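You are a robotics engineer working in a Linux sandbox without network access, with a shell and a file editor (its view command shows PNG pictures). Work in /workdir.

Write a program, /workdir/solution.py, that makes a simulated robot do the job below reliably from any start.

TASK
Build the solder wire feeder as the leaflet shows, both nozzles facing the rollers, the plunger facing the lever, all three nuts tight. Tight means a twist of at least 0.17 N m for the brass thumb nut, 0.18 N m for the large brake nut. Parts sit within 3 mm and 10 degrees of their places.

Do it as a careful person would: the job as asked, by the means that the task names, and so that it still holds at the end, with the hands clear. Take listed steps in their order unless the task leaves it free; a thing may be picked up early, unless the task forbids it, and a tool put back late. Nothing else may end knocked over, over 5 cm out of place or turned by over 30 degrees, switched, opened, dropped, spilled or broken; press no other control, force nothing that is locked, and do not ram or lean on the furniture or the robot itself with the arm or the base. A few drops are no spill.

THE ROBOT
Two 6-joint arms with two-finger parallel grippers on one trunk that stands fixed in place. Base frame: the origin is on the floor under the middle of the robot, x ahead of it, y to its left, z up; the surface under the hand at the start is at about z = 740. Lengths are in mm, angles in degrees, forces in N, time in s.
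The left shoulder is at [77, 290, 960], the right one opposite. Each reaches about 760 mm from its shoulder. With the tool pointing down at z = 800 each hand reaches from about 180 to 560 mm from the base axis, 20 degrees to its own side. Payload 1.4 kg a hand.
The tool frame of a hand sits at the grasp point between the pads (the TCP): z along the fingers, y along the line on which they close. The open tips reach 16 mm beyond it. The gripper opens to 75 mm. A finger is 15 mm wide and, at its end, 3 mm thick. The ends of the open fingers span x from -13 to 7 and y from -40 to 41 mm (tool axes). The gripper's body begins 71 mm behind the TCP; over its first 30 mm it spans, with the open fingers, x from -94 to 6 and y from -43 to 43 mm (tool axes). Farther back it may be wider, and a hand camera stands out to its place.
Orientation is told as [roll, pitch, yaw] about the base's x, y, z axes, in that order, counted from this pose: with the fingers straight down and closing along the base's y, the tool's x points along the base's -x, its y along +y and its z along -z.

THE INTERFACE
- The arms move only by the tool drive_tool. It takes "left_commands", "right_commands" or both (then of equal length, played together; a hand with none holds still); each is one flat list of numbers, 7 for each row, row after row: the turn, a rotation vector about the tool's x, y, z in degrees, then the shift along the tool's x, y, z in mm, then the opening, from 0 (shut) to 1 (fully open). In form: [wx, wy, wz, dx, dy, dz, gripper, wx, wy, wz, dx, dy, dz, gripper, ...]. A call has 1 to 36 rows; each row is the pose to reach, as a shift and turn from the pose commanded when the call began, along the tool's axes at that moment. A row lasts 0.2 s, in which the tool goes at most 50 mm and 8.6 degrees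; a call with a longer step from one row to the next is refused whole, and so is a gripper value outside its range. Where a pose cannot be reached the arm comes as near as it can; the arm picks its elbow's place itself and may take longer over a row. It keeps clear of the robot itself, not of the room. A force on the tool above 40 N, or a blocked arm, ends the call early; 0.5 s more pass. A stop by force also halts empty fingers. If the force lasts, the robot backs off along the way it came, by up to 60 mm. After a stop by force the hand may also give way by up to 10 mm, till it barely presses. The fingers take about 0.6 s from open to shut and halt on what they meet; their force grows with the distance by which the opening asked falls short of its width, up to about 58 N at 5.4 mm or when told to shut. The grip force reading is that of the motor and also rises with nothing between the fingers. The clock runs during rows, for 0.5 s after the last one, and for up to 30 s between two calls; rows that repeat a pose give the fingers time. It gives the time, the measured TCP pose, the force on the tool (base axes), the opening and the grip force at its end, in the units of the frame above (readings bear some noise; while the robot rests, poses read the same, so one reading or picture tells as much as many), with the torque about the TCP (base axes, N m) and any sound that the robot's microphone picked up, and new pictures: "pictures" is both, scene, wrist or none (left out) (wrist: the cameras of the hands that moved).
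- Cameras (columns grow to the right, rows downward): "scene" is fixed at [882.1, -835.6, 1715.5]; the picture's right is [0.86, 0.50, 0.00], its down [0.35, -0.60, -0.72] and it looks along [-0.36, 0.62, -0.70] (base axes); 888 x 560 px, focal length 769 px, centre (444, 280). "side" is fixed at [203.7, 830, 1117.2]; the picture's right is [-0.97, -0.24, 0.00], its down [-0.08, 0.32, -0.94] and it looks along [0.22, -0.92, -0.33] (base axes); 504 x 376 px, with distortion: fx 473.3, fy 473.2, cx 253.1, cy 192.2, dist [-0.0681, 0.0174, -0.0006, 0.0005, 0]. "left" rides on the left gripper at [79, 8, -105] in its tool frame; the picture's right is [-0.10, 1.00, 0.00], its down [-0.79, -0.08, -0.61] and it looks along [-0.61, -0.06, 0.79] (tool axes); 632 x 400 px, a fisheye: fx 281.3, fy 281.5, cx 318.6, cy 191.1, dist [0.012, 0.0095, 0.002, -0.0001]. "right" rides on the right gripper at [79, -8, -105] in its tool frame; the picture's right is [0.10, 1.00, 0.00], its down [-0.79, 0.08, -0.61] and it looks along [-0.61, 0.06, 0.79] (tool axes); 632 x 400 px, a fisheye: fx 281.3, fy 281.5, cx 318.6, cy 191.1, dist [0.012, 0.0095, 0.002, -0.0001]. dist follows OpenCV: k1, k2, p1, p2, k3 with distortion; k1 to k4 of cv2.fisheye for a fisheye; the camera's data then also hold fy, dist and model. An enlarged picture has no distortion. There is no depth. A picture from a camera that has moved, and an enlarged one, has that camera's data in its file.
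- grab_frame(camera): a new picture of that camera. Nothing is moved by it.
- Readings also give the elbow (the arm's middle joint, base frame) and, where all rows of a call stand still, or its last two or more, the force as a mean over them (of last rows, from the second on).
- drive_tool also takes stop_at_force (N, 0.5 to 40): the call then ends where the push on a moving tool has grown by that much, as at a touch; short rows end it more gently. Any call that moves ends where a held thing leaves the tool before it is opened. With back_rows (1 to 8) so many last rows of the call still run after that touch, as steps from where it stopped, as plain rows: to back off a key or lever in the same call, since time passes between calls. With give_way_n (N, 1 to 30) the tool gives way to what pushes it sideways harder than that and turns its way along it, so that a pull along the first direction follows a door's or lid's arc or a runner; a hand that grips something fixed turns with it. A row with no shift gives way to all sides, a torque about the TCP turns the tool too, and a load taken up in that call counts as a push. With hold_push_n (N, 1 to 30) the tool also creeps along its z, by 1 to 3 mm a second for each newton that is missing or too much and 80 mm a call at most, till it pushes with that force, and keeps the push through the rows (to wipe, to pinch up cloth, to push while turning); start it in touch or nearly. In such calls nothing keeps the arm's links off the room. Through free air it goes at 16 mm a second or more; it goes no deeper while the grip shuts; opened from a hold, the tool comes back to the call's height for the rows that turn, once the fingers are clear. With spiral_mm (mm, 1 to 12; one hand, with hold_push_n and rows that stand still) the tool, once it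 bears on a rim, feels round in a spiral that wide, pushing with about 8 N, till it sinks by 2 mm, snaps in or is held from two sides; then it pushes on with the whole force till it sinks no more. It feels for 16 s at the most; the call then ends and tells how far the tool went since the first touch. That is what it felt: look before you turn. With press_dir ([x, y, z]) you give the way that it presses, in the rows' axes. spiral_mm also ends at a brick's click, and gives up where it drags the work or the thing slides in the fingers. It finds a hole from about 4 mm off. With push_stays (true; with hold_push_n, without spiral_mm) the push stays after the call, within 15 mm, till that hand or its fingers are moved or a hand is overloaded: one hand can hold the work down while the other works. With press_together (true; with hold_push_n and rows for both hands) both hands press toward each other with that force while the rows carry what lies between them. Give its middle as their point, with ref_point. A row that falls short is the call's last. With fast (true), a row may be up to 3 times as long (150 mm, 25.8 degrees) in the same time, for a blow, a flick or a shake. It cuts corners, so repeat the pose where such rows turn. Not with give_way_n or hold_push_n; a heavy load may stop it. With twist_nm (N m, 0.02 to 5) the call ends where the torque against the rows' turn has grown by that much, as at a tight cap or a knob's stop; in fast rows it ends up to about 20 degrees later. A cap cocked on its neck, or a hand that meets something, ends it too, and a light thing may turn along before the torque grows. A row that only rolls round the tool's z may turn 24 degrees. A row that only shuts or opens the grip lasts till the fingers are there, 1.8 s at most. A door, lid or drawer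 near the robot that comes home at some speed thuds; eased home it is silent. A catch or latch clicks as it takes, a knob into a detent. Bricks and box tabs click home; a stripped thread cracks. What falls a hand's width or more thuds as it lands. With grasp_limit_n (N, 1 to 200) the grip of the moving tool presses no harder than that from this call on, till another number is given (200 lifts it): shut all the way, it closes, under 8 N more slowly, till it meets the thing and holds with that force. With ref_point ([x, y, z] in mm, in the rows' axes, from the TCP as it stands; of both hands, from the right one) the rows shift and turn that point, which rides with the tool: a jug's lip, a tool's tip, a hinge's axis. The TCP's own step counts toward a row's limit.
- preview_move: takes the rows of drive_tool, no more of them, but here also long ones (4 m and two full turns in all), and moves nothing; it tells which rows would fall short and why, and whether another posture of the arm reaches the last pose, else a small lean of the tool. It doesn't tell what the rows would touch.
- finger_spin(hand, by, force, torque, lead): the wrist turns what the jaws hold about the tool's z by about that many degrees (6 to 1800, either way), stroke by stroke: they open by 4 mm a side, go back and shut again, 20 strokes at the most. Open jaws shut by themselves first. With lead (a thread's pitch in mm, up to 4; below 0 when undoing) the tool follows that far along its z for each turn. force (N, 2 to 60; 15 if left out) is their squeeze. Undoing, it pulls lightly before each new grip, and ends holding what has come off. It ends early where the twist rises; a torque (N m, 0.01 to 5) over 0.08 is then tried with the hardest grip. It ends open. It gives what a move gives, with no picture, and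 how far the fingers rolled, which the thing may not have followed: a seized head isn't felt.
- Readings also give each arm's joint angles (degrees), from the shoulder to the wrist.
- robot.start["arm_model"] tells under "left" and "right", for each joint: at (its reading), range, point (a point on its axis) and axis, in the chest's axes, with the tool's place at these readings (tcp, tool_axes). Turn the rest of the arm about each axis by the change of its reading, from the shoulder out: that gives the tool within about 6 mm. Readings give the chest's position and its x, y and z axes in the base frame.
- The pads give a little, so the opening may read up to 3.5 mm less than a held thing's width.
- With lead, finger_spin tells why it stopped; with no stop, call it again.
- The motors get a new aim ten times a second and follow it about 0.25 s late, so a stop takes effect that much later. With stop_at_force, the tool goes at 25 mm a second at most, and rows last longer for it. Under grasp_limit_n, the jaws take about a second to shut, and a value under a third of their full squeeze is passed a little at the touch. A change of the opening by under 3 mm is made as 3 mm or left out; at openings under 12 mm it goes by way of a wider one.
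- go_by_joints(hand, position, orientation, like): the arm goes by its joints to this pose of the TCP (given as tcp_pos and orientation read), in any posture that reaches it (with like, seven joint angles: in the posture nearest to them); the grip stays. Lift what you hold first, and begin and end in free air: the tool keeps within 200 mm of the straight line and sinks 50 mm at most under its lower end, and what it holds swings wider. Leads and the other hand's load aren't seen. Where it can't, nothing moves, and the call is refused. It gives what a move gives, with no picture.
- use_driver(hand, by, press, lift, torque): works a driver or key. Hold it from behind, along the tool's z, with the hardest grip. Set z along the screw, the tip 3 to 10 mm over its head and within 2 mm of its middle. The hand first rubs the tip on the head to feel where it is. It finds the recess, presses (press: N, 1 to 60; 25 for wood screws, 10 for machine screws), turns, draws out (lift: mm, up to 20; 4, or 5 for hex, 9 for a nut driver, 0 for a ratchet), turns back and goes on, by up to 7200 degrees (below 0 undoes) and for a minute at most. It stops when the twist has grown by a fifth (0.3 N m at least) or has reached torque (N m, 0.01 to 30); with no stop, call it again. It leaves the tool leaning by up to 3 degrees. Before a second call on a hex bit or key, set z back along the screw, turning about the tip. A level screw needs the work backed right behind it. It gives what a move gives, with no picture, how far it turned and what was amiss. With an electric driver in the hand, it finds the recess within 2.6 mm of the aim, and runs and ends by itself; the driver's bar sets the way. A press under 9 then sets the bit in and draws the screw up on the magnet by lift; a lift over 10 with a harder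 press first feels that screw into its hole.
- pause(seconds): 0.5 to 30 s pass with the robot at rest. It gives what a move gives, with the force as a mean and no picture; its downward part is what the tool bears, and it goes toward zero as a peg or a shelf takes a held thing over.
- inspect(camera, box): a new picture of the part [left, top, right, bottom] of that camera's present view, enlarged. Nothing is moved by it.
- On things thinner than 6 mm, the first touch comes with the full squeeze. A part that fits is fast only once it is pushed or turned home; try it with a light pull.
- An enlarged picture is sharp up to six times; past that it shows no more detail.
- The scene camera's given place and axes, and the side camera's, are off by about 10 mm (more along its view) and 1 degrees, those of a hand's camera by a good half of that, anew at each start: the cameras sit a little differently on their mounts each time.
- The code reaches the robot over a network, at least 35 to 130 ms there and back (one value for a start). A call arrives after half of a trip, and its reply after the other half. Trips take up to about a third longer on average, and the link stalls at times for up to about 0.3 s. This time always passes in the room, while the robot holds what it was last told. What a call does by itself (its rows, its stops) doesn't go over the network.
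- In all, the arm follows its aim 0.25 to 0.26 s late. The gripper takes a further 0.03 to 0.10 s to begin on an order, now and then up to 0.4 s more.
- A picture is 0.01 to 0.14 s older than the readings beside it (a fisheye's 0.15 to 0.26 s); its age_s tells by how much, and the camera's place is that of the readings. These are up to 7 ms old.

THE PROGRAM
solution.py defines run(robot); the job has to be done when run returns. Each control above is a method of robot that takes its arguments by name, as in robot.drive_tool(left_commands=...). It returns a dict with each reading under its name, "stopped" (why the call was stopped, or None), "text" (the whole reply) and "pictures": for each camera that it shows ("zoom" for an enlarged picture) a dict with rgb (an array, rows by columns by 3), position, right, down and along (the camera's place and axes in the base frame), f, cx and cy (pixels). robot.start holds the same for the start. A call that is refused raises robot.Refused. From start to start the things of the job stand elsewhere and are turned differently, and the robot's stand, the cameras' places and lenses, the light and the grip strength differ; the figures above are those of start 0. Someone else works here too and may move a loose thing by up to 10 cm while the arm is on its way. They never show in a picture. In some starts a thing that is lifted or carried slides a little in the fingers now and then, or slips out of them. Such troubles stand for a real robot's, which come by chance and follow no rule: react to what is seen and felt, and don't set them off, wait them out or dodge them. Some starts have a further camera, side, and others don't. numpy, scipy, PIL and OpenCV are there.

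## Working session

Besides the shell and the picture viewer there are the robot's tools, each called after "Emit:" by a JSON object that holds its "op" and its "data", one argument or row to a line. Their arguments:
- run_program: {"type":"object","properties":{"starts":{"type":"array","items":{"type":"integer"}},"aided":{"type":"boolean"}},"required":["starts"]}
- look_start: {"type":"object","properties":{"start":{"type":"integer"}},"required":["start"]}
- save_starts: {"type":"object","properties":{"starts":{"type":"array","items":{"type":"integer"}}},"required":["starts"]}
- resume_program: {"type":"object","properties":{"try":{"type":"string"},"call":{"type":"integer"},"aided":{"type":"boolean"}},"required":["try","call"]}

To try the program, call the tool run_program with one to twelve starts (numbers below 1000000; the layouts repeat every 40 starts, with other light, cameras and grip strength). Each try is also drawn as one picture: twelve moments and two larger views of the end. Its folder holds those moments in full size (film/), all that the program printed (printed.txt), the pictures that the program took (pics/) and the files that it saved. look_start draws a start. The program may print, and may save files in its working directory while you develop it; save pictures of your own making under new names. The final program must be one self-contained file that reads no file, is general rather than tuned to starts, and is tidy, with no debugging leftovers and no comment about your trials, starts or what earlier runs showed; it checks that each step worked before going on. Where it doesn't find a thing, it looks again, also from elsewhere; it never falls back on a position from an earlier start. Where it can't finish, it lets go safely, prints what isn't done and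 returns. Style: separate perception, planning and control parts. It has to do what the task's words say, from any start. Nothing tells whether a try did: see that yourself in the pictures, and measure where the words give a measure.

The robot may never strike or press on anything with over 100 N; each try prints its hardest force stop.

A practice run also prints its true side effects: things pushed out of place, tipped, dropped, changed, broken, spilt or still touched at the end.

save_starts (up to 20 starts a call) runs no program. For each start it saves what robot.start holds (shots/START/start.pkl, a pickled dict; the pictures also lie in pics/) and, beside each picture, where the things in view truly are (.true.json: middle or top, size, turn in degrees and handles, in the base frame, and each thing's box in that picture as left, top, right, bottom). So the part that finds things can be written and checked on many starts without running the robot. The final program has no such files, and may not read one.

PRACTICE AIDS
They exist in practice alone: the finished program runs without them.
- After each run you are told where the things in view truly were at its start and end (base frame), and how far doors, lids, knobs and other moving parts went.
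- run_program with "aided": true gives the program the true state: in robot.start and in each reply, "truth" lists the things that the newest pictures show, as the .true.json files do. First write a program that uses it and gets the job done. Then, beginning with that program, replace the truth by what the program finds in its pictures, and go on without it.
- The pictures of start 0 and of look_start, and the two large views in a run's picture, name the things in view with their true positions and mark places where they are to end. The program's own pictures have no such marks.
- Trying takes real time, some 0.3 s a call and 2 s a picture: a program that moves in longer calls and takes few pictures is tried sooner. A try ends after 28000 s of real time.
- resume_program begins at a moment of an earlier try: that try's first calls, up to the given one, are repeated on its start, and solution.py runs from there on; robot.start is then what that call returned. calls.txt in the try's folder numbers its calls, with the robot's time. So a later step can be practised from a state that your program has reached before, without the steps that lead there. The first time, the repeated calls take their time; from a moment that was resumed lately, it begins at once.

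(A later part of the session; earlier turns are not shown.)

```bash
cd /workdir; grep -v "fit#" runs/021_start0/log.txt | cut -c1-220 | sed -n 1,200p
```

```text
[67 92s 167r] ===== step 0 drive roller checkpoint 67
[67 92s 167r] leg right w28 tilt10 tip[0. 0. 3.] final=True cost2.01 to[335.  13. 782.] q[  7.  20. 136.  12.  90.  15.]->[49. 41. 90. 37. 87. -4.] None
[71 106s 176r] reached [-0.45  1.76 -1.38 -0.53  0.01  0.26]
[72 106s 178r] seen [ 1.05  3.36 -1.99 -0.55  0.01  0.12]
[74 109s 180r] closed [-0.07  0.8   0.72  0.1  -0.1  -0.05] 26.60 [ 1.6 -0.3 -0.4]
[76 111s 183r] grasp [ 0.2   0.5  -0.38  0.42 -0.16  0.17]
[79 116s 191r] seat [-2.85 -0.82 24.76 -0.52  0.26  0.21] slide [-0.29 -0.03  0.42  0.02 -0.43 -0.17]
[81 119s 193r] plunge 0 [-0.78  0.38 -5.99 -0.21  0.16  0.18] [ 0.7 -0.1  1.4]
[82 121s 195r] down False [-0.8  -0.93 -0.36  0.03  0.09  0.04] [1.7 1.1 6.4]
[87 125s 202r] seated [ 0.24  0.41 -0.18  0.17 -0.08 -0.08] eye [ 19.47  94.56 132.29]
[87 125s 202r] ===== step 1 pinch lever checkpoint 87
[87 125s 202r] leg right w6 tilt20 tip[ 0.  0. 12.] final=True cost2.62 to[325. -14. 774.] q[  3.  31. 116.  10.  86.  -4.]->[ 46.  28. 112.  19.  80. -21.] None
[90 134s 208r] reached [ 0.15 -1.72  0.57  0.1  -0.   -0.4 ]
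[91 134s 210r] seen [ 0.71 -3.45  0.28  0.17 -0.01 -0.25]
[93 136s 212r] closed [ 0.56 -0.45  0.3  -0.01  0.02  0.09] 4.40 [-2.8 -0.2  0.5]
[95 138s 216r] grasp [ 0.07 -0.02 -0.25  0.9   0.04 -0.07]
[98 143s 223r] seat [ 1.3  -0.82 22.69 -0.39  0.23 -0.45] slide [ 0.61 -0.1   0.14 -0.02 -0.93  0.11]
[100 146s 226r] plunge 0 [-0.32  0.14 -4.93 -0.08 -0.07  0.39] [ 0.3 -0.7  2.1]
[101 148s 228r] down False [ 1.2  -0.48 -0.63 -0.41  0.13 -0.05] [-2.4 -1.   7.5]
[106 153s 236r] seated [-0.36 -0.3  -0.14 -0.86 -0.01  0.56] eye [ -7.37 108.69 123.74]
[106 153s 236r] ===== step 2 spring block checkpoint 106
[106 153s 236r] leg right w22 tilt10 tip[ 0.  0. 11.] final=True cost2.12 to[352. -46. 774.] q[-13.  43.  94.  31.  84. -20.]->[ 42.  34. 100.  34.  83. -26.] None
[109 161s 244r] reached [-0.15  1.1   1.48 -0.29 -0.09 -0.05]
[110 161s 246r] seen [ 0.4   1.65  0.69 -0.25 -0.08  0.17]
[112 164s 250r] closed [ 0.07 -0.13  0.32 -0.06 -0.09 -0.42] 21.10 [ 2.9 -1.3  0.9]
[114 166s 255r] grasp [ 0.1  -1.81 -1.09  0.06 -0.03  0.72]
[117 172s 267r] seat [-0.61 -2.35 18.07 -0.07 -0.24 -0.16] slide [-1.66 -0.23  1.51 -0.15 -0.06 -0.7 ]
[120 176s 272r] plunge 0 [-0.06  0.62 -3.37  0.26 -0.1   0.05] [-1.1  0.1 12.3]
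[121 178s 274r] down False [ 0.1   0.9   4.18  0.17 -0.06  0.05] [-0.3 -0.4 20.8]
[122 179s 277r] down False [ 0.07  0.83  4.38  0.17 -0.06  0.05] [-0.9 -0.5 16.5]
[123 181s 280r] down False [0.04 0.77 4.27 0.06 0.   0.05] [ 0.7 -0.6 17.5]
[128 185s 288r] PRINT the spring block is not in its place; trying again
[155 228s 353r] leg right w22 tilt10 tip[ 0.  0. 11.] final=True cost2.14 to[352. -47. 774.] q[ 37.  27. 122.  20.  83. -31.]->[ 42.  34. 100.  34.  83. -26.] None
[158 236s 361r] reached [ 1.39 -0.19  0.52  0.33  0.22  0.48]
[159 236s 363r] seen [1.59 1.63 0.73 0.28 0.22 0.19]
[161 239s 366r] closed [ 0.87 -1.07  0.38  0.28  0.12  0.07] 21.10 [ 0.7  0.3 -0.1]
[163 240s 369r] grasp [-0.2   0.12  0.31 -1.17  0.27  1.26]
[166 245s 380r] seat [-0.48 -0.38 20.17  0.11 -0.1   0.4 ] slide [ 0.67 -0.11 -0.46  0.03 -1.21 -1.26]
[168 248s 385r] plunge 0 [-0.43  1.39 -1.38  0.46  0.06 -0.7 ] [-0.2  0.5 14.2]
[170 250s 389r] plunge 1 [ 1.56  2.96 -1.58  0.27  0.05 -0.1 ] [-0.4  0.6 15.5]
[173 254s 395r] plunge 2 [-0.02 -0.33 -5.81 -0.03  0.05 -0.07] [-0.4 -1.7  1.1]
[174 255s 397r] down False [ 0.01 -0.3  -0.76  0.15 -0.05 -0.06] [-0.1 -0.4  6.1]
[179 260s 406r] seated [ 0.28 -0.62 -1.03 -0.6   0.01 -0.05] eye [ -3.19  93.66 139.81]
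[179 260s 406r] ===== step 3 pinch roller checkpoint 179
[179 260s 406r] leg right w27 tilt10 tip[0. 0. 3.] final=True cost2.01 to[324. -14. 782.] q[ -4.  21. 134.  12.  87.  -3.]->[ 48.  35.  99.  33.  84. -20.] None
[181 266s 412r] PRINT the pinch roller is not where it was; trying again
[186 272s 421r] leg right w27 tilt10 tip[0. 0. 3.] final=True cost2.01 to[324. -14. 782.] q[  8.  19. 138.  11.  87.  -4.]->[ 48.  35.  99.  33.  84. -20.] None
[189 280s 427r] reached [ 0.69 -0.25  1.6   0.09 -0.05  0.  ]
[190 280s 429r] seen [ 1.17 -0.88  1.82  0.09 -0.05  0.  ]
[192 283s 431r] closed [ 0.06 -0.92 -0.5   0.1  -0.25  0.  ] 25.20 [2.  1.  4.8]
[194 285s 435r] grasp [-0.02 -0.18  0.74 -0.21  0.24 -0.02]
[197 290s 445r] seat [-0.6   2.93 26.06 -0.03  0.24 -0.21] slide [-0.16 -0.08 -0.8   0.2   0.22 -0.02]
[199 293s 447r] plunge 0 [ 0.04  0.52 -6.2   0.16  0.05  0.33] [0.1 0.3 0.3]
[200 295s 450r] down False [-0.73  0.43 -0.78  0.01 -0.03  0.08] [-1.7 -0.9  7.1]
[205 299s 457r] seated [ 0.05  0.53 -0.05  0.17  0.01  0.  ] eye [ -7.11  96.49 130.65]
[205 299s 457r] ===== step 4 wire guide checkpoint 205
[205 299s 457r] leg right w12 tilt0 tip[ 0.  0. 15.] final=True cost2.66 to[361. -13. 774.] q[ -3.  37. 105.  36.  88. -11.]->[  49.   37.   96.   44.   88. -108.] None
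[208 307s 464r] reached [ 0.57 -1.03  0.11 -0.06  0.22 -0.49]
[209 307s 465r] seen [ 1.41 -3.72 -0.91 -0.06  0.22 -0.38]
[211 310s 468r] closed [ 0.79  0.64  0.53 -0.07  0.24 -0.1 ] 10.70 [ 2.8  0.3 -0.8]
[213 312s 471r] grasp [-0.62  0.29 -0.17  1.33 -0.39  0.17]
[217 321s 484r] seat [ 3.49  1.66 18.36  0.02 -0.26  0.12] slide [ 0.83 -0.46 -0.08 -1.29 -0.28 -0.18]
[219 324s 486r] plunge 0 [-2.05  1.06 -0.53  0.33  0.37  0.06] [-4.5 -2.6 12.2]
[221 326s 489r] plunge 1 [ 0.66  0.52 -6.08  0.15 -0.53  0.01] [-0.4  0.7  1. ]
[222 328s 491r] down False [ 0.51  0.86  0.22  0.39 -0.36  0.  ] [-2.1 -2.5  5.6]
[227 332s 498r] seated [-0.29  0.33  0.69 -0.06 -0.25 -0.07] eye [-77.3   -4.18 156.11]
[227 332s 498r] ===== step 5 wire guide checkpoint 227
[227 332s 498r] leg right w12 tilt10 tip[ 0.  0. 16.] final=True cost2.31 to[299.  13. 774.] q[  7.  27. 120.  20.  88.  -0.]->[51. 35. 98. 42. 98. 73.] None
[231 344s 510r] reached [ 0.04  1.15  1.26 -0.48 -0.32 -0.33]
[232 344s 511r] seen [ 1.38  1.19  0.25 -0.58 -0.33 -0.88]
[234 347s 514r] closed [ 0.29 -0.21  0.51  0.13  0.22 -0.05] 10.70 [-1.1 -0.5  0. ]
[236 349s 518r] grasp [ 0.64 -0.18  0.21 -0.11  0.05 -0.07]
[239 354s 530r] seat [ 1.89 -1.29 19.52 -0.4   0.17  0.26] slide [-0.63 -0.13 -0.25  0.11  0.04  0.  ]
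[241 357s 534r] plunge 0 [ 1.15 -0.3  -6.15 -0.22 -0.05 -0.19] [-2.2 -0.9  0.4]
[242 358s 536r] down False [ 0.4   0.09  0.03 -0.25  0.01 -0.06] [ 0.8 -1.8  8.8]
[247 363s 546r] seated [ 0.07  0.32  1.13  0.08 -1.21  0.22] eye [-96.36  -3.04 140.82]
[247 363s 546r] ===== step 6 spacer sleeve checkpoint 247
[247 363s 546r] leg right w15 tilt10 tip[ 0.  0. 12.] final=True cost2.00 to[394.  -5. 774.] q[-24.  26. 124.  18.  88.  -1.]->[41. 46. 79. 42. 88.  3.] None
[250 372s 555r] reached [-0.17 -1.17  2.02  0.48 -0.09  0.32]
[251 372s 557r] seen [ 0.18 -2.19  1.78  0.48 -0.09  0.31]
[253 375s 560r] closed [-1.47 -0.11 -0.2   0.31 -0.28 -0.01] 14.10 [ 0.2 -0.9  2.8]
[255 377s 565r] grasp [ 1.39 -0.25  1.03 -0.36  0.15 -0.04]
[258 383s 579r] seat [-1.17  5.96 50.37 -0.15  0.09 -0.14] slide [-1.73 -0.1  -0.7   0.33  0.12 -0.01]
[261 387s 585r] plunge 0 [-0.06  1.02 -5.18  0.21  0.23  0.1 ] [-0.4 -0.5  0.5]
[262 391s 593r] down False [-1.03 -0.02 -0.72 -0.    0.41 -0.03] [ 1.2  2.2 10.5]
[267 395s 603r] seated [-0.34  0.59  0.04  0.01  0.04  0.  ] eye [ 39.47  88.77 136.5 ]
[267 395s 603r] ===== step 7 spacer sleeve checkpoint 267
[267 395s 603r] leg right w15 tilt10 tip[ 0.  0. 12.] final=True cost2.00 to[261.   9. 774.] q[-16.  22. 129.  16.  87.  -4.]->[ 57.  31. 106.  30.  88.  -1.] None
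[270 404s 612r] reached [ 0.24  0.34  0.62 -0.02 -0.32  0.28]
[271 404s 614r] seen [ 0.9   0.32  0.69 -0.02 -0.32  0.28]
[272 406s 617r] closed [ 0.9   0.32  0.69 -0.02 -0.32  0.28] 13.70 [2.1 0.1 2.8]
[274 408s 622r] grasp [-0.45  0.01 -0.04  0.61  0.05 -0.27]
[277 414s 636r] seat [-0.96  2.65 47.37 -0.21  0.1   0.18] slide [ 0.43 -0.23 -0.13 -0.51  0.04  0.36]
[279 417s 641r] plunge 0 [-1.32 -0.81 -0.68 -0.17  0.26 -0.03] [ 0.8  0.8 14.5]
[281 419s 646r] plunge 1 [-0.24  0.67 -4.66  0.1   0.06  0.03] [-0.7 -0.2  1.2]
[282 423s 655r] down False [-0.59  0.33 -0.09  0.01  0.26 -0.02] [-1.9 -0.7  5. ]
[287 427s 665r] seated [-0.59  0.37  0.02  0.06 -0.05  0.  ] eye [ 11.49  95.74 142.2 ]
[287 427s 665r] ===== step 8 cover checkpoint 287
[287 427s 667r] leg right w56 tilt30 tip[-20.   0.  -2.] final=True cost2.75 to[328.   1. 801.] q[ 19.  71.  43.  51.  60. -64.]->[ 58.  32. 102.  38. 118.  79.] ('left', np.float64(3.792123681129737), np.float64(-172.0)
[290 438s 677r] reached [ 0.74 -2.24  0.24  0.59  0.26  0.09]
[291 438s 679r] seen [ 1.43 -1.82 -0.79  0.73  0.26  0.32]
[295 444s 684r] closed [ 0.06  0.29  0.51 -0.03  0.03 -0.03] 54.80 [-2.3 -1.  -0.8]
[297 445s 689r] grasp [-0.24 -0.14  0.17  0.28 -0.07 -0.06]
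[300 452s 703r] seat [-4.25  0.66 23.83 -0.45  0.35  0.47] slide [ 0.25 -0.18 -0.29 -0.19 -0.01  0.17]
[303 456s 710r] plunge 0 [ 0.77 -1.28 -0.44  0.19 -0.49 -0.14] [-0.1  1.6 16.3]
[306 460s 717r] plunge 1 [ 1.25 -0.89 -0.21 -0.19 -0.68 -0.01] [-1.5  0.9 16.6]
[308 463s 723r] plunge 2 [ 1.26 -0.12 -0.67 -0.18 -0.57 -0.03] [-2.2  1.3 17.4]
[310 465s 729r] plunge 3 [ 1.53  0.02 -0.45 -0.01 -0.68 -0.04] [-0.6 -1.8 14.1]
[313 466s 736r] seat [ 3.5  -1.03 14.68  0.07  0.71 -0.52] slide [ 0.04 -0.16 -0.34 -0.07  0.88  0.1 ]
[316 471s 742r] plunge 4 [-0.56  0.01 -6.03 -0.19  0.12  0.11] [-0.4  0.2  1. ]
[317 472s 745r] down False [ 0.21 -0.58 -0.91 -0.39 -0.12 -0.01] [0.1 1.8 8.9]
[322 477s 756r] seated [-0.52 -0.75  0.64  0.12 -0.14 -0.2 ] eye [143.94   2.32  84.33]
[322 477s 756r] ===== step 9 brass nut checkpoint 322
[322 477s 757r] leg left w25 tilt10 tip[0. 0. 6.] final=True cost2.00 to[395.  -8. 806.] q[ 2. 61. 60. 49. 88.  1.]->[41. 47. 72. 51. 88. -1.] None
[326 491s 771r] reached [-0.21 -0.76  1.86  0.26 -0.1  -0.  ]
[327 491s 773r] seen [-0.24 -2.03  1.47  0.24 -0.09 -0.01]
[329 494s 777r] closed [ 0.14  0.48  0.46  0.01  0.11 -0.23] 23.30 [-7.4  0.4  0.9]
[331 496s 782r] grasp [-0.68 -0.08 -0.56 -0.46  0.34  0.22]
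[334 501s 794r] seat [-3.91 -4.56 17.73 -0.08 -0.06 -0.59] slide [ 0.62  0.08  0.45  0.42  0.36 -0.3 ]
[337 506s 803r] plunge 0 [-1.25 -0.28 -0.14  0.4  -0.03 -0.19] [-1.1 -0.5 10.7]
[340 509s 811r] plunge 1 [-1.12  0.22  0.08 -0.1   0.27 -0.01] [ 3.2 -1.2 13.6]
[343 513s 819r] plunge 2 [-1.72 -0.14 -0.2   0.1   0.26 -0.11] [ 2.5 -0.7 14. ]
[345 515s 824r] plunge 3 [-2.27  0.44 -0.03  0.1   0.67 -0.05] [-2.9  0.7 10.2]
[348 517s 832r] seat [1.95 2.21 9.55 0.09 0.2  0.1 ] slide [ 0.6   0.08  0.49  0.42  0.4  -0.3 ]
[351 521s 843r] plunge 4 [-1.06 -0.11 -2.9  -0.09  0.24 -0.02] [-0.1 -2.2  7.4]
[357 530s 864r] seated [ 0.16 -0.23  5.67  0.11 -0.14  0.  ] eye [-70.3  -72.84 145.93]
[357 530s 864r] stroke left 220 10.00
[363 547s 885r] turned 216.41 6 False [ 0.06 -0.06  0.02] 24.10 [-0.77  1.2  -0.45]
[369 559s 901r] turned 217.94 5.40 False [-0.03 -0.01  0.07] 23.70 [0.47 1.57 0.21]
[373 568s 916r] turned 216.26 4.79 False [0.05 0.04 0.04] 23.70 [-0.65  1.09  1.  ]
[379 580s 931r] turned 218.80 4.19 False [-0.04 -0.03  0.07] 24.10 [0.7  1.51 0.89]
[385 591s 946r] turned 217.98 3.58 False [0.05 0.05 0.09] 24.10 [ 0.23  0.98 -0.95]
[389 601s 964r] turned 218.44 2.98 False [0.07 0.14 0.05] 23.70 [0.71 1.54 0.9 ]
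[394 610s 980r] turned 216.23 2.37 False [-0.03 -0.01  0.07] 23.70 [0.36 1.67 0.99]
[400 622s 999r] turned 216.27 1.77 False [-0.03 -0.05  0.05] 24.10 [ 0.39  1.72 -0.37]
[406 633s 1016r] turned 216.28 1.17 False [0.15 0.06 0.04] 23.70 [-0.59  1.26 -1.9 ]
[412 644s 1034r]   TEXT drive_tool stopped in row 6 (left hand): the torque grew by the amount asked; the commanded pose is now the measured one
[412 644s 1034r] turned 95.24 0.57 True [-0.12 -0.01 -0.2 ] 23.70 [-1.09  1.91 -0.38]
[416 650s 1042r] tighten 9.00 [-0.01 -0.03  0.32] [-2.4 -0.5 -0.7] 23.70
[417 651s 1045r] tighten 12.25 [-0.05 -0.02  0.4 ] [-5.7  4.  -4.2] 23.70
[418 652s 1047r] tighten 15.25 [-0.06 -0.08  0.44] [-4.6  3.8 -5. ] 23.70
[419 654s 1050r] tighten 18.25 [0.06 0.02 0.53] [ 0.2 -1.5 -1.2] 23.70
[423 657s 1057r] seated [ 0.36  0.07  0.25 -0.15 -0.1  -0.  ] eye [ 37.39  92.21 145.15]
[423 657s 1057r] ===== step 10 brass nut checkpoint 423
[423 657s 1057r] leg left w25 tilt10 tip[0. 0. 6.] final=True cost2.00 to[263.   7. 806.] q[ 8. 66. 50. 54. 87. -4.]->[ 53.  27. 107.  37.  88.   2.] None
[426 665s 1063r] reached [ 0.61  1.57 -0.35 -0.02  0.09 -0.18]
[427 665s 1065r] seen [ 0.41  3.6  -0.97 -0.02  0.1  -0.18]
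[430 669s 1069r] closed [-0.68 -0.78  0.26  0.   -0.3  -0.18] 23.70 [ 6.3 -1.5  2.2]
[432 671s 1073r] grasp [ 1.42  0.12  0.19  0.42 -0.23  0.17]
[435 676s 1083r] seat [-3.53 -0.27 17.85 -0.07  0.34 -0.45] slide [-1.34 -0.08  0.09 -0.43 -0.18 -0.1 ]
[438 681s 1089r] plunge 0 [-2.52  0.37 -0.14  0.02  0.42  0.13] [-0.4  0.5 11.6]
[440 683s 1093r] plunge 1 [-1.97  0.46 -0.23  0.05  0.43 -0.01] [-0.1  1.4 11.4]
[442 686s 1099r] plunge 2 [-1.22 -0.49 -1.93  0.02  0.22 -0.04] [-0.3  0.6 10.7]
[448 695s 1118r] seated [-0.03 -1.15  6.97  0.25 -0.35 -0.  ] eye [-83.04 -55.81 149.45]
[448 695s 1118r] stroke left 220 10.00
[454 712s 1136r] turned 216.38 6 False [-0.16 -0.12  0.04] 23.70 [ 0.87  1.3  -0.61]
[460 723s 1151r] turned 216.38 5.40 False [-0.09 -0.01  0.04] 24.10 [ 2.09  1.82 -0.61]
[464 732s 1165r] turned 216.18 4.80 False [-0.13 -0.06  0.03] 24.10 [2.4  1.51 0.09]
[470 743s 1179r] turned 216.22 4.20 False [-0.12 -0.13  0.04] 23.70 [ 1.77  1.2  -1.4 ]
[475 753s 1193r] turned 216.30 3.60 False [-0.04 -0.05  0.02] 24.10 [ 2.11  1.18 -0.55]
[480 764s 1211r] turned 216.62 3.00 False [-0.06 -0.08  0.01] 24.10 [2.13 1.31 0.64]
[485 775s 1232r] turned 216.38 2.39 False [ 0.04 -0.01  0.01] 23.70 [1.86 1.42 1.51]
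[491 786s 1251r] turned 216.10 1.79 False [-0.06 -0.05  0.06] 23.70 [2.24 1.81 0.25]
[496 795s 1268r] turned 216.35 1.19 False [0.08 0.06 0.02] 24.10 [ 0.62  1.58 -0.07]
[500 804s 1281r]   TEXT drive_tool stopped in row 6 (left hand): the torque grew by the amount asked; the commanded pose is now the measured one
[500 804s 1281r] turned 98.50 0.59 True [-0.01  0.07 -0.12] 24.10 [-1.44  2.74 -0.39]
[506 811s 1294r] tighten 9.00 [-0.06 -0.09  0.29] [-0.4 -1.1 -0.1] 23.30
[507 813s 1297r] tighten 13.00 [-0.08  0.08  0.43] [-2.6  1.  -0.7] 23.30
[508 814s 1301r] tighten 16.00 [-0.1  -0.07  0.46] [-3.7  3.3 -0.6] 23.30
[512 817s 1308r] seated [ 0.01  0.05 -0.14  0.02 -0.17  0.  ] eye [ 50.31  84.05 142.52]
[512 817s 1308r] ===== step 11 brake disc checkpoint 512
[512 817s 1308r] leg left w40 tilt20 tip[0. 0. 4.] final=True cost2.11 to[441. -70. 774.] q[  2.  34. 114.  12.  88.   1.]->[42. 58. 61. 41. 88.  1.] None
[515 824s 1314r] reached [-0.94 -0.16  0.16  0.02 -0.33 -0.16]
[516 824s 1316r] seen [-1.44  1.02  0.16  0.01 -0.33 -0.16]
[518 828s 1318r] closed [-0.38  0.17  0.17  0.05 -0.13 -0.12] 37.70 [1.9 0.  0.4]
[520 829s 1322r] grasp [0.28 0.08 0.3  0.47 0.19 0.09]
[523 834s 1332r] seat [-1.16 -3.17 74.02 -0.14  0.33 -0.11] slide [-0.4  -0.08 -0.18 -0.47  0.22  0.07]
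[526 838s 1342r] plunge 0 [-0.96 -0.02 -9.71 -0.09  0.26  0.01] [ 2.8 -2.9  1.1]
[527 843s 1353r]   TEXT drive_tool stopped in row 19 (left hand): the force on the tool changed by as much as was asked; the commanded pose now lies on the row's line, as far along as the tool got
[527 843s 1353r] down True [-0.97 -0.04  2.04 -0.09 -0.03  0.01] [-2.5  1.7  0.5]
[528 844s 1358r] down False [-1.52 -0.19  0.09 -0.14  0.03  0.03] [-3.6  0.5  7.5]
[533 850s 1369r] seated [-0.48 -0.26 -0.11  0.17 -0.02 -0.  ] eye [105.8  -51.28 117.85]
[533 850s 1369r] ===== step 12 spool checkpoint 533
[533 850s 1369r] leg left w52 tilt20 tip[ 0.  0. 20.] final=True cost2.11 to[441. -69. 783.] q[-8. 48. 84. 29. 89.  2.]->[42. 56. 59. 45. 88.  1.] None
[536 859s 1379r] reached [-0.26  0.07 -0.98 -0.03  0.15  0.  ]
[537 859s 1381r] seen [-0.51  1.46 -1.2  -0.03  0.16  0.  ]
[540 863s 1385r] closed [-0.68 -0.57 -0.8   0.02  0.09  0.21] 51.10 [ 2.6 -0.6  0.8]
[542 865s 1389r] grasp [-0.21  0.38  1.14  0.71  0.25 -0.2 ]
[545 871s 1401r] seat [-2.98 -1.17 55.79 -0.07  0.8   0.02] slide [-0.37 -0.07 -1.01 -0.59  0.25  0.43]
[548 875s 1407r] plunge 0 [-1.06 -0.71 -7.6  -0.05  0.03 -0.14] [ 2.7 -1.7 -0.7]
[549 879s 1417r] down False [-0.74 -0.52  0.29 -0.13  0.12 -0.08] [-6.1  4.8  0.4]
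[554 884s 1427r] seated [ 0.73 -1.01  1.4   0.17  0.14  0.  ] eye [103.68 -49.54 137.15]
[554 884s 1427r] ===== step 13 pressure collar checkpoint 554
[554 884s 1427r] leg left w22 tilt20 tip[0. 0. 4.] final=True cost2.11 to[441. -70. 815.] q[ 12.  37. 109.  15.  88.   0.]->[42. 55. 57. 48. 88.  1.] None
[557 892s 1434r] reached [-0.65  0.34  0.88 -0.01  0.13 -0.05]
[558 892s 1436r] seen [-0.7   1.61  0.81 -0.02  0.14 -0.05]
[560 895s 1438r] closed [ 0.67 -0.01  0.1  -0.32  0.27 -0.42] 20.40 [-3.5  0.6  1.1]
[562 897s 1442r] grasp [-0.88  0.25 -0.22  1.02  0.68  0.5 ]
[565 901s 1451r] seat [-3.21 -3.71 28.1  -0.23  0.49 -0.5 ] slide [ 0.64 -0.15  0.03 -1.12  0.67 -0.12]
[568 906s 1457r] plunge 0 [ 0.87 -0.92 -0.25 -0.42 -0.66  0.09] [-1.3  1.3 10.6]
```

View /workdir/runs/021_start0/film.png

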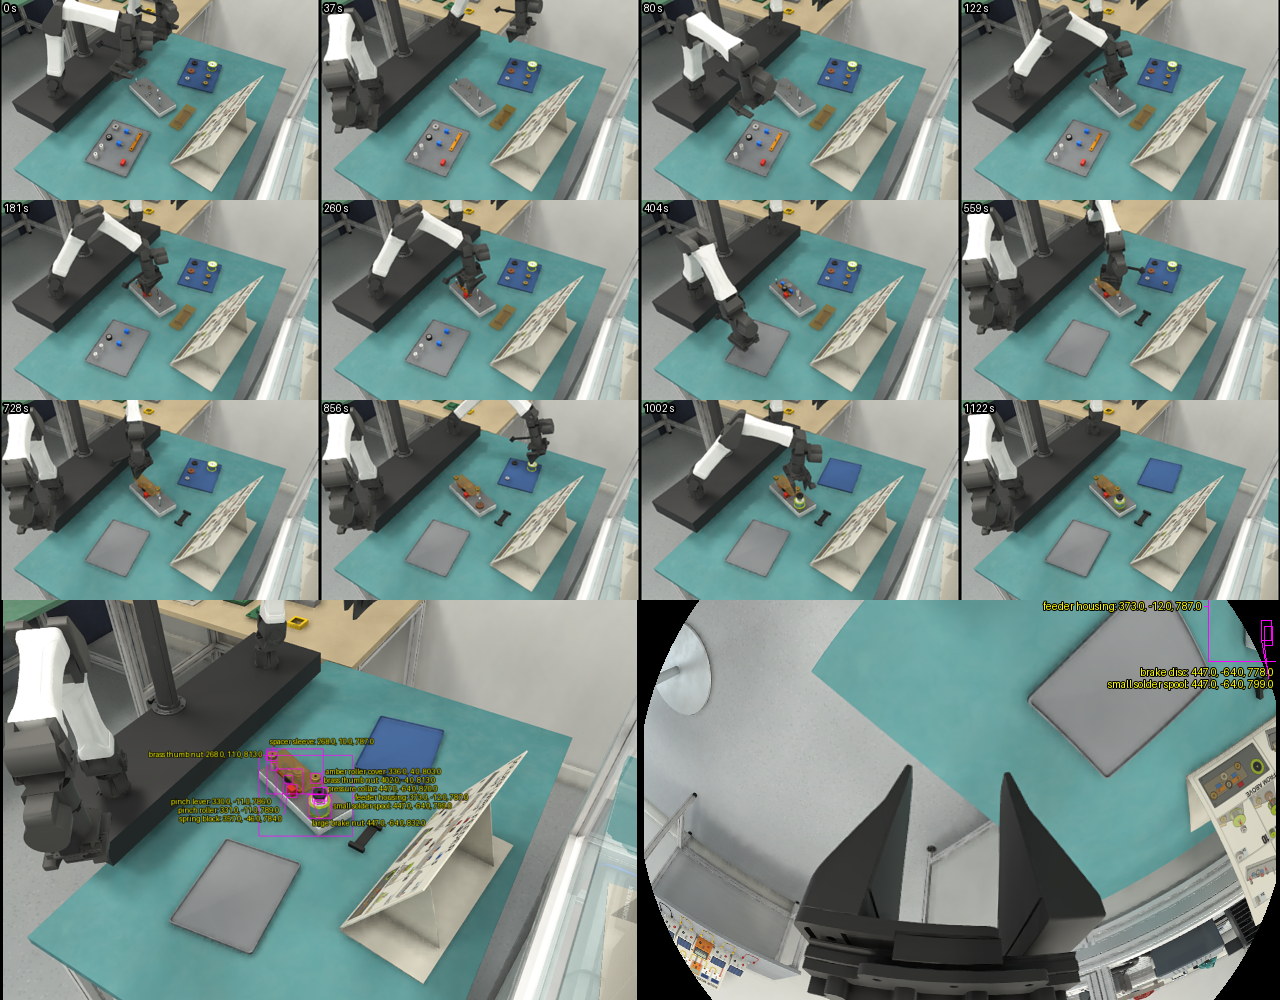

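```bash
cd /workdir; grep -v "fit#" runs/021_start0/log.txt | cut -c1-200 | sed -n 200,260p; echo; grep -v "fit#" runs/021_start2/log.txt | cut -c1-200 | sed -n '/step 8/,$p' | head -60
```

```text
[568 906s 1457r] plunge 0 [ 0.87 -0.92 -0.25 -0.42 -0.66  0.09] [-1.3  1.3 10.6]
[572 910s 1467r] plunge 1 [-1.23 -0.12 -0.56 -0.05  0.32  0.06] [-5.6  5.7  9.1]
[576 915s 1476r] plunge 2 [-1.26 -0.47 -1.14 -0.02 -0.16  0.02] [ 0.1  0.1 15.4]
[578 918s 1482r] plunge 3 [-0.91 -0.06 -0.75 -0.02 -0.06  0.06] [ 0.9 -0.6 14.4]
[581 919s 1491r] seat [ 0.56  2.04 19.69 -0.07  0.13  0.09] slide [ 0.57 -0.13  0.07 -1.1   0.76 -0.14]
[583 922s 1497r] plunge 4 [-1.27 -1.02 -5.78  0.    0.44  0.08] [1.  0.2 1.9]
[584 924s 1503r] down False [-1.13 -0.23  0.46 -0.03  0.32  0.13] [ 2.2 -1.2  8.9]
[589 930s 1514r] seated [0.37 0.24 0.12 0.31 0.42 0.  ] eye [106.13 -50.72 121.41]
[589 930s 1514r] ===== step 14 brake nut checkpoint 589
[589 930s 1514r] leg left w34 tilt20 tip[0. 0. 7.] final=True cost2.11 to[441. -70. 825.] q[ -8.  32. 117.  12.  88.  -1.]->[42. 55. 55. 51. 88.  1.] None
[592 938s 1521r] reached [ 1.91 -0.16  0.57  0.01  0.1  -0.16]
[593 938s 1523r] seen [ 2.82  0.26  0.44  0.01  0.1  -0.16]
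[596 942s 1526r] closed [-0.53 -0.02  0.03  0.02 -0.02 -0.16] 32.90 [ 2.8 -0.2  0.6]
[598 944s 1530r] grasp [0.96 0.22 0.96 0.53 0.15 0.14]
[601 950s 1540r] seat [-4.13 -6.17 17.91 -0.43  0.46 -0.52] slide [-1.24 -0.02 -0.57 -0.53  0.17  0.05]
[604 954s 1548r] plunge 0 [-2.48 -1.04 -1.18 -0.2   0.12 -0.16] [ 1.  -3.3 11.6]
[608 959s 1562r] plunge 1 [ 0.57  1.5   1.31  0.45 -0.14  0.18] [-1.3  3.4  8.4]
[610 961s 1569r] plunge 2 [ 0.15  0.76  0.58  0.24 -0.27  0.1 ] [ 1.4 -0.6 11.8]
[613 965s 1578r] plunge 3 [-0.41  0.47  0.66  0.13 -0.07  0.07] [ 1.5 -1.1 10.9]
[616 966s 1584r] seat [ 1.35  3.34 11.9   0.31 -0.37  0.07] slide [-1.02 -0.01 -0.66 -0.52 -0.06  0.04]
[618 969s 1588r] plunge 4 [-0.71 -1.06 -0.06 -0.03  0.23 -0.14] [ 0.7 -2.1 11.7]
[621 973s 1597r] plunge 5 [-1.4   0.65 -1.05 -0.01  0.2   0.07] [ 3.6 -3.8  6.7]
[623 976s 1606r] plunge 6 [-1.44  0.41 -0.84 -0.02  0.1   0.05] [ 3.8 -2.4  6.1]
[627 980s 1619r] plunge 7 [-1.24 -0.56 -1.56  0.07  0.09 -0.06] [ 2.  -1.9  7.1]
[633 988s 1638r] seated [-0.04 -0.39  7.75  0.14  0.02 -0.  ] eye [  33.18 -113.39  127.37]
[633 988s 1638r] stroke right 220 10.00
[640 1010s 1670r] turned 216.28 7 False [ 0.06 -0.09  0.04] 32.60 [-0.89  1.39 -1.88]
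[644 1019s 1688r] turned 216.38 6.25 False [ 0.02 -0.2   0.01] 32.90 [-0.78  0.84  0.56]
[649 1029s 1707r] turned 218.19 5.50 False [ 0.07 -0.06  0.03] 32.60 [-0.4   0.74  0.27]
[655 1040s 1724r] turned 218.18 4.74 False [ 0.09 -0.14  0.08] 32.60 [-1.2   0.94 -1.11]
[661 1051s 1740r] turned 216.30 3.98 False [ 0.02 -0.15  0.04] 32.90 [-0.86  0.86 -0.3 ]
[666 1062s 1759r] turned 216.50 3.23 False [-0.05 -0.05  0.07] 32.60 [-0.57  1.77 -0.77]
[672 1073s 1777r] turned 216.18 2.48 False [ 0.08 -0.21  0.05] 32.60 [-1.03  1.51 -1.38]
[676 1082s 1794r] turned 216.18 1.73 False [0.02 0.09 0.04] 32.90 [-0.73  1.64 -0.35]
[682 1093s 1812r] turned 216.37 0.98 False [ 0.03 -0.08  0.02] 32.90 [-1.41  2.57  1.97]
[688 1104s 1830r]   TEXT drive_tool stopped in row 10 (right hand): the torque grew by the amount asked; the commanded pose is now the measured one
[688 1104s 1830r] turned 161.37 0.23 True [-0.29  0.1  -0.39] 32.60 [-2.52  1.4  -0.96]
[692 1110s 1839r] tighten 9.00 [ 0.39 -0.27  0.6 ] [-2.7 -4.   0.3] 32.60
[696 1114s 1846r] seated [-0.34  0.01  0.78 -0.05 -0.07  0.  ] eye [-92.63  30.72 134.39]
[698 1122s 1850r] END

[299 468s 721r] ===== step 8 cover checkpoint 299
[299 468s 733r] leg None ('right', np.float64(5.243128836183936), np.float64(153.99999999999997), array([ 16.89,  77.09,  44.27,   7.92,  90.32, -42.29]))
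[305 497s 763r] PRINT the cover has been moved; trying again
[307 502s 773r] leg right w56 tilt31 tip[-68.   0.  -2.] final=True cost3.29 to[525.   4. 801.] q[ 15.  70.  47.  35.  75. -33.]->[ 27.  40.  91.  21.  73. -37.] ('right', np.float64(3.993126342632536
[310 515s 785r] reached [ 1.   -0.66  0.97  0.19  0.13 -0.28]
[311 515s 787r] seen [ 1.79 -1.43  0.54  0.19  0.14 -0.29]
[313 518s 790r] closed [ 0.84 -0.46  0.06  0.15  0.08 -0.22] 55.10 [-5.4 -0.6  0.3]
[315 520s 795r] grasp [ 0.4   0.3   0.11 -0.27  0.25 -0.2 ]
[318 524s 805r] seat [-2.08  3.84 21.18  0.64  0.56 -0.1 ] slide [-0.69  0.63 -0.25  0.29  0.27 -0.01]
[320 527s 809r] plunge 0 [ 3.69 -2.89  0.21 -1.03 -0.96  0.31] [-4.3 -3.2  6.9]
[323 531s 816r] plunge 1 [ 0.15  0.17 -4.83  0.16  0.19  0.06] [-0.4 -0.2  1. ]
[324 533s 820r] down False [ 0.04  0.27 -0.24 -0.02 -0.04  0.03] [-0.7 -0.3  4.1]
[329 538s 832r] seated [-1.16 -0.88  0.04  0.18  0.11  0.05] eye [-191.11   -3.03   94.11]
[329 538s 832r] ===== step 9 brass nut checkpoint 329
[329 538s 832r] leg left w25 tilt30 tip[0. 0. 7.] final=True cost2.37 to[515. -63. 806.] q[-1. 58. 71. 23. 89.  1.]->[37. 58. 55. 39. 87. -3.] None
[333 554s 847r] reached [-0.54 -0.03  1.19  0.   -0.05 -0.03]
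[334 554s 849r] seen [-0.96 -0.08  0.84 -0.   -0.05 -0.02]
[335 556s 851r] closed [-0.96 -0.08  0.84 -0.   -0.05 -0.02] 23.70 [-1.4 -0.1  3.8]
[337 558s 855r] grasp [0.73 0.09 0.16 0.48 0.33 0.02]
[340 564s 866r] seat [-2.75 -0.36 16.83  0.05  0.36  0.08] slide [-0.83 -0.08  0.3  -0.43  0.34  0.22]
[343 568s 872r] plunge 0 [-0.43 -0.03 -0.95 -0.02 -0.1  -0.07] [ 2.  -0.8  9.3]
[346 572s 879r] plunge 1 [-1.3  -0.86 -1.19 -0.4  -0.1  -0.21] [ 0.1 -1.2 11. ]
[352 578s 893r] PRINT the brass nut is not in its place; trying again
[362 595s 912r] leg None None
[362 595s 912r] PRINT no hand can take the brass nut where it lies; trying again
[368 609s 926r] leg None None
[368 609s 926r] PRINT no hand can take the brass nut where it lies; trying again
[373 615s 934r] leg None None
[373 615s 934r] PRINT no hand can take the brass nut where it lies; trying again
[378 622s 942r] leg None None
[378 622s 942r] PRINT no hand can take the brass nut where it lies; trying again
[383 628s 950r] leg None None
[383 628s 950r] PRINT no hand can take the brass nut where it lies; trying again
[388 634s 958r] leg None None
[388 634s 958r] PRINT no hand can take the brass nut where it lies; trying again
[393 641s 966r] leg None None
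[393 641s 966r] PRINT no hand can take the brass nut where it lies; trying again
[398 647s 974r] leg None None
[398 647s 974r] PRINT no hand can take the brass nut where it lies; trying again
[403 653s 982r] leg None None
[403 653s 982r] PRINT no hand can take the brass nut where it lies; trying again
[405 658s 985r] Traceback (most recent call last):
  File "solution.py", line 1687, in run
    (experiment if 'experiment' in globals() else _run)(_Robot(robot))
    ~~~~~~~~~~~~~~~~~~~~~~~~~~~~~~~~~~~~~~~~~~~~~~~~~~~^^^^^^^^^^^^^^^
  File "solution.py", line 1574, in run
    fitter.fit(step)
    ~~~~~~~~~~^^^^^^
  File "solution.py", line 1672, in _fit_step
    return _fit(self, step)
  File "solution.py", line 1567, in fit
    raise Setback(f"the {thing.kind.name} could not be fitted")
<run_path>.Setback: the brass nut could not be fitted
```

```bash
cd /workdir; for s in 0 2 3 4 5 7; do echo "== $s"; tail -1 runs/021_start$s/log.txt | cut -c1-50;  grep -v "fit#" runs/021_start$s/log.txt | cut -c1-170 | sed -n '/step 2/,/step 3/p' | grep -v "reached\|seen\|=====" | head -24; done; ls -la --time-style=full-iso runs/021_start*/log.txt
```

```text
== 0
[698 1122s 1850r] END
[106 153s 236r] leg right w22 tilt10 tip[ 0.  0. 11.] final=True cost2.12 to[352. -46. 774.] q[-13.  43.  94.  31.  84. -20.]->[ 42.  34. 100.  34.  83. -26.] None
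[112 164s 250r] closed [ 0.07 -0.13  0.32 -0.06 -0.09 -0.42] 21.10 [ 2.9 -1.3  0.9]
[114 166s 255r] grasp [ 0.1  -1.81 -1.09  0.06 -0.03  0.72]
[117 172s 267r] seat [-0.61 -2.35 18.07 -0.07 -0.24 -0.16] slide [-1.66 -0.23  1.51 -0.15 -0.06 -0.7 ]
[120 176s 272r] plunge 0 [-0.06  0.62 -3.37  0.26 -0.1   0.05] [-1.1  0.1 12.3]
[121 178s 274r] down False [ 0.1   0.9   4.18  0.17 -0.06  0.05] [-0.3 -0.4 20.8]
[122 179s 277r] down False [ 0.07  0.83  4.38  0.17 -0.06  0.05] [-0.9 -0.5 16.5]
[123 181s 280r] down False [0.04 0.77 4.27 0.06 0.   0.05] [ 0.7 -0.6 17.5]
[128 185s 288r] PRINT the spring block is not in its place; trying again
[155 228s 353r] leg right w22 tilt10 tip[ 0.  0. 11.] final=True cost2.14 to[352. -47. 774.] q[ 37.  27. 122.  20.  83. -31.]->[ 42.  34. 100.  34.  83. -26.] None
[161 239s 366r] closed [ 0.87 -1.07  0.38  0.28  0.12  0.07] 21.10 [ 0.7  0.3 -0.1]
[163 240s 369r] grasp [-0.2   0.12  0.31 -1.17  0.27  1.26]
[166 245s 380r] seat [-0.48 -0.38 20.17  0.11 -0.1   0.4 ] slide [ 0.67 -0.11 -0.46  0.03 -1.21 -1.26]
[168 248s 385r] plunge 0 [-0.43  1.39 -1.38  0.46  0.06 -0.7 ] [-0.2  0.5 14.2]
[170 250s 389r] plunge 1 [ 1.56  2.96 -1.58  0.27  0.05 -0.1 ] [-0.4  0.6 15.5]
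[173 254s 395r] plunge 2 [-0.02 -0.33 -5.81 -0.03  0.05 -0.07] [-0.4 -1.7  1.1]
[174 255s 397r] down False [ 0.01 -0.3  -0.76  0.15 -0.05 -0.06] [-0.1 -0.4  6.1]
[179 260s 406r] seated [ 0.28 -0.62 -1.03 -0.6   0.01 -0.05] eye [ -3.19  93.66 139.81]
== 2

[108 174s 241r] leg right w14 tilt10 tip[ 0.  0. 11.] final=True cost2.48 to[478. -19. 774.] q[-20.  51.  79.  50.  98.  88.]->[ 35.  62.  50.  59.  83. -31.] None
[114 187s 255r] closed [ 0.41 -0.29 -0.48 -0.09 -0.21 -0.36] 13.30 [ 1.4 -1.  -0.4]
[116 188s 260r] grasp [ 0.32 -0.11  0.02 -0.58 -0.5  -0.25]
[120 198s 279r] seat [-0.59 -1.26 18.5  -0.43  0.07 -0.59] slide [ 0.09  0.12 -0.05  0.63 -0.63  0.19]
[123 202s 285r] plunge 0 [-0.8   1.52 -2.38  0.15  0.15  0.16] [-5.4 -4.1  7. ]
[125 205s 289r] plunge 1 [-2.61  1.31 -2.37  0.32  0.43  0.02] [ 1.3  0.7 10.4]
[127 208s 294r] plunge 2 [-1.06  1.12 -2.39  0.25  0.31  0.1 ] [-4.5 -3.2  7.5]
[129 210s 297r] plunge 3 [-1.44  1.35 -2.18  0.22  0.27  0.1 ] [ 3.3  3.2 10.2]
[132 211s 302r] seat [-0.2   0.61 11.57  0.25 -0.15  0.14] slide [ 0.18  0.1   0.01  0.64 -0.79  0.23]
[133 213s 304r] plunge 4 [-1.8   2.51 -2.72  0.32  0.34  0.28] [-2.2 -2.2  7.9]
[136 217s 309r] plunge 5 [-0.62 -0.4  -2.53  0.    0.03  0.03] [-2.7 -2.3  2.5]
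[140 222s 318r] plunge 6 [ 0.67  0.26 -7.54 -0.11 -0.16  0.16] [ 7.   3.8 -1.2]
[141 224s 320r] down False [ 0.32  0.11 -2.74 -0.11 -0.16  0.1 ] [-6.5 -4.4  1.3]
[146 229s 328r] seated [-0.22 -0.06 -0.72 -0.23  0.65  0.8 ] eye [-93.53  -6.64 145.28]
== 3

[108 170s 229r] leg right w14 tilt10 tip[ 0.  0. 11.] final=True cost2.44 to[435.  -2. 774.] q[-8. 59. 64. 56. 99. 67.]->[ 41.  54.  65.  59.  80. -68.] None
[114 182s 242r] closed [-0.53 -0.35  0.3   0.23  0.09 -0.24] 13.20 [-5.3  1.1  1.9]
[116 184s 246r] grasp [ 1.83 -0.25 -1.06 -0.85 -1.37 -0.3 ]
[120 194s 267r] seat [ 0.81 -1.79 20.88 -0.41 -0.02 -0.61] slide [-0.98  0.18  1.39  0.89 -1.36  0.16]
[122 197s 271r] plunge 0 [-0.78  1.4  -2.19  0.28  0.19  0.43] [ 3.   2.6 10.7]
[124 199s 274r] plunge 1 [-0.52  1.02 -1.97  0.11  0.11  0.1 ] [2.4 2.1 9.5]
[126 201s 278r] plunge 2 [-0.96  2.17 -2.75  0.16  0.13  0.  ] [-0.7 -0.7  9.3]
[128 204s 281r] plunge 3 [ 0.1   0.82 -2.03 -0.09  0.02  0.04] [3.5 2.2 9.5]
[131 205s 287r] seat [-0.5   0.66 13.15  0.18  0.19  0.11] slide [-0.96  0.19  1.42  0.87 -1.36  0.17]
[132 207s 289r] plunge 4 [-1.92  4.32 -2.21  0.72  0.4  -0.16] [ 0.  -0.2  8.7]
[134 209s 292r] plunge 5 [-1.04  2.24 -2.47  0.4   0.08 -0.04] [ 0.5  1.1 11.1]
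[137 212s 297r] plunge 6 [ 0.25  2.42 -2.57  0.37  0.1   0.03] [-5.1 -4.1  6.8]
[141 217s 304r] plunge 7 [-1.72  2.82 -2.45  0.45  0.19 -0.1 ] [-0.3  1.6  8.6]
[144 218s 309r] seat [-0.16  0.14 10.76 -0.03 -0.11 -0.09] slide [-1.    0.18  1.54  0.84 -1.37  0.21]
[147 222s 315r] plunge 8 [-1.73 -0.77 -2.84  0.19  0.08 -0.1 ] [ 3.2  2.8 10.3]
[151 227s 322r] plunge 9 [ 0.82  2.19 -2.62  0.09  0.02 -0.14] [-1.9 -1.7  6.8]
[154 231s 327r] plunge 10 [-2.98  3.25 -3.56  0.39  0.17  0.04] [-3.  -3.2  7.5]
[155 232s 329r] down False [-2.44  3.54  5.01  0.48  0.49 -0.33] [-3.6 -3.6 11.5]
[156 234s 332r] down False [-1.76  3.3   4.76  0.68  0.59 -0.21] [-4.5 -4.4 11.8]
[157 236s 335r] down False [-2.3   2.93  5.13  0.84  0.58 -0.25] [-5.1 -2.9 12.5]
[162 240s 344r] PRINT the spring block is not in its place; trying again
[181 273s 389r] leg right w22 tilt10 tip[ 0.  0. 11.] final=True cost2.12 to[435.  -1. 774.] q[41. 49. 84. 40. 93. 21.]->[39. 55. 64. 54. 93. 19.] None
[187 284s 401r] closed [ 0.7   0.59  0.43 -0.05 -0.02 -0.54] 20.80 [-3.9 -3.6  1. ]
[189 286s 404r] grasp [-0.16  0.42 -0.05 -0.76 -0.02  0.45]
== 4

[633 900s 1464r] leg right w22 tilt30 tip[ 0.  0. 13.] final=True cost2.52 to[460. 101. 774.] q[ -4.  38. 107.   3.  95.  14.]->[ 49.  61.  54.  40. 111.  45.] None
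[639 912s 1477r] closed [-1.25  0.81  0.25 -0.02 -0.24  0.03] 21.20 [0.1 0.7 0.2]
[641 914s 1481r] grasp [ 0.29  2.84  1.23 -1.95 -1.14 -0.47]
[644 921s 1494r] seat [ 0.11 -0.46 18.14  0.67 -0.29  0.45] slide [-3.79  0.27  0.98  1.1   0.89 -0.26]
[647 925s 1499r] plunge 0 [-1.03  0.62 -4.37  0.37 -0.1   0.21] [ 0.4 -0.1  1.6]
[648 927s 1501r] down False [-0.6   0.76 -1.88  0.14 -0.07 -0.01] [0.6 2.9 5.8]
[653 931s 1508r] seated [ 0.1   0.12 -0.66 -2.03 -0.09  0.41] eye [  11.07 -126.62   97.97]
== 5
[733 1180s 1916r] END
[157 241s 389r] leg right w22 tilt10 tip[ 0.  0. 11.] final=True cost2.14 to[431. -88. 774.] q[-23.  49.  82.  41.  85. -32.]->[29. 43. 86. 44. 95. 27.] None
[163 252s 401r] closed [0.88 0.06 0.22 0.01 0.11 0.12] 21.10 [1.7 0.1 0. ]
[165 254s 405r] grasp [-0.13 -1.13  1.06 -0.37 -1.25 -0.19]
[168 260s 414r] seat [-3.58 -2.69 19.37  0.08  0.1   0.85] slide [ 0.79  0.74 -1.24  1.26  0.4  -0.03]
[171 264s 418r] plunge 0 [ 0.78 -2.18 -2.83 -0.59 -0.   -0.03] [-5.1 -1.6  8.7]
[173 266s 421r] plunge 1 [ 1.3  -1.61 -2.73 -0.22 -0.21 -0.  ] [-0.4 -1.   9.4]
[175 269s 423r] plunge 2 [ 0.76 -0.66 -2.79 -0.03 -0.1   0.  ] [ 1.5  0.3 10.9]
[177 271s 426r] plunge 3 [ 0.76 -1.32 -2.63 -0.38 -0.19  0.02] [0.5 1.1 9.7]
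[180 272s 431r] seat [ 2.44  0.05 10.92 -0.1  -0.08 -0.41] slide [ 0.79  0.73 -1.26  1.23  0.39  0.03]
[182 275s 434r] plunge 4 [ 1.16 -1.75 -2.92 -0.2  -0.14 -0.13] [2.1 1.7 9.9]
[184 277s 436r] plunge 5 [ 0.03  1.77 -5.44  0.26  0.12 -0.22] [-0.4  1.1  2.2]
[185 279s 438r] down False [-0.44  1.32 -0.55  0.28  0.15 -0.1 ] [ 0.2 -0.4  1.7]
[190 283s 444r] seated [ 0.02  0.5  -1.43 -0.83 -0.37 -0.2 ] eye [ 14.94 -98.14 148.72]
== 7

[109 179s 251r] leg right w22 tilt46 tip[ 0.  0. 14.] final=False cost5.40 to[450. 220. 740.] q[ -3.  68.  56.  21.  62. -30.]->[ 56.  71.  52.  18. 109.  20.] None
[117 194s 266r] closed [-0.2   1.08  0.27  0.13  0.23 -0.1 ] 21.00 [ 2.7 -0.4  0.1]
[119 196s 270r] grasp [ 0.16 -0.97  1.98 -0.89  0.08  0.49]
[122 206s 287r] set down None [-0.89 -1.15 -0.38 -0.13 -0.07 -0.91] [-2.4 -3.4  2.1]
[124 210s 291r] leg left w22 tilt10 tip[ 0.  0. 11.] final=True cost2.16 to[492.  66. 774.] q[11. 41. 99. 32. 96. 38.]->[ 30.  58.  58.  55.  83. -37.] None
[132 231s 311r] closed [ 0.25  0.57  0.22  0.01 -0.17 -0.24] 21.00 [3.6 0.3 2.4]
[134 232s 315r] grasp [-0.51  0.14  0.   -0.63 -0.17  0.45]
[137 239s 328r] seat [ 4.22 -0.96 17.87  1.69  0.21  0.8 ] slide [-0.14 -0.74  0.23 -0.49  0.76 -0.66]
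[139 242s 331r] plunge 0 [-0.14  0.14 -2.74  0.1   0.19 -0.49] [-3.5  2.4  5.6]
[143 247s 338r] plunge 1 [-0.27  1.05 -2.63  0.08  0.   -0.11] [0.6 0.7 7.3]
[146 251s 343r] plunge 2 [-0.18  0.85 -2.64  0.02 -0.03 -0.06] [ 3.4 -2.2  9.1]
[148 254s 347r] plunge 3 [-0.46  1.24 -2.54  0.21  0.1  -0.06] [0.5 0.  7.6]
[151 255s 353r] seat [ 0.42  0.84 10.1   0.21 -0.07 -0.17] slide [-0.09 -0.74  0.2  -0.5   0.75 -0.65]
[153 258s 357r] plunge 4 [-1.38  2.96 -4.01  0.46  0.18  0.01] [ 2.2 -1.1  7.3]
[154 260s 359r] down False [-1.68  3.07  3.9   0.43  0.22  0.02] [-4.8  2.2  9.3]
[155 261s 361r] down False [-1.68  3.06  3.73  0.58  0.33  0.02] [-4.8  2.6  9.3]
[156 263s 364r] down False [-1.93  2.76  3.52  0.52  0.29 -0.01] [-0.7  0.6 12.1]
[161 268s 371r] PRINT the spring block is not in its place; trying again
[166 275s 383r] leg left w22 tilt30 tip[ 0.  0. 13.] final=True cost3.01 to[488.  69. 774.] q[ 28.  35. 113.   3.  79. -19.]->[ 26.  41.  92.  22.  70. -38.] None
[169 283s 390r]   TEXT drive_tool stopped in row 7 (left hand): the force on the tool changed by as much as was asked; the commanded pose now lies on the row's line, as f
[169 283s 390r] PRINT the fingers met something on their way down; trying again
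[171 287s 394r] leg left w22 tilt46 tip[ 0.  0. 14.] final=True cost3.75 to[488.  69. 774.] q[ 26.  33. 130. -28.  74. -17.]->[ 22.  36. 110.  -3.  59. -36.] None
[176 296s 403r] closed [-0.29  0.79  1.    0.4   0.03  0.2 ] 20.70 [ 0.3 -0.6  2.1]
[178 297s 407r] grasp [-0.35 -0.22 -0.47  0.27  0.22 -1.17]
-rw-r--r-- 1 agent agent 31658 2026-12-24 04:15:08.788431382 +0000 runs/021_start0/log.txt
-rw-r--r-- 1 agent agent 22350 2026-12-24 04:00:42.880470269 +0000 runs/021_start2/log.txt
-rw-r--r-- 1 agent agent 33061 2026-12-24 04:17:31.156424988 +0000 runs/021_start3/log.txt
-rw-r--r-- 1 agent agent 85744 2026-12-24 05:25:40.076241360 +0000 runs/021_start4/log.txt
-rw-r--r-- 1 agent agent 33355 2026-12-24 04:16:39.025336474 +0000 runs/021_start5/log.txt
-rw-r--r-- 1 agent agent 43645 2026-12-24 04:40:13.864363791 +0000 runs/021_start7/log.txt
```

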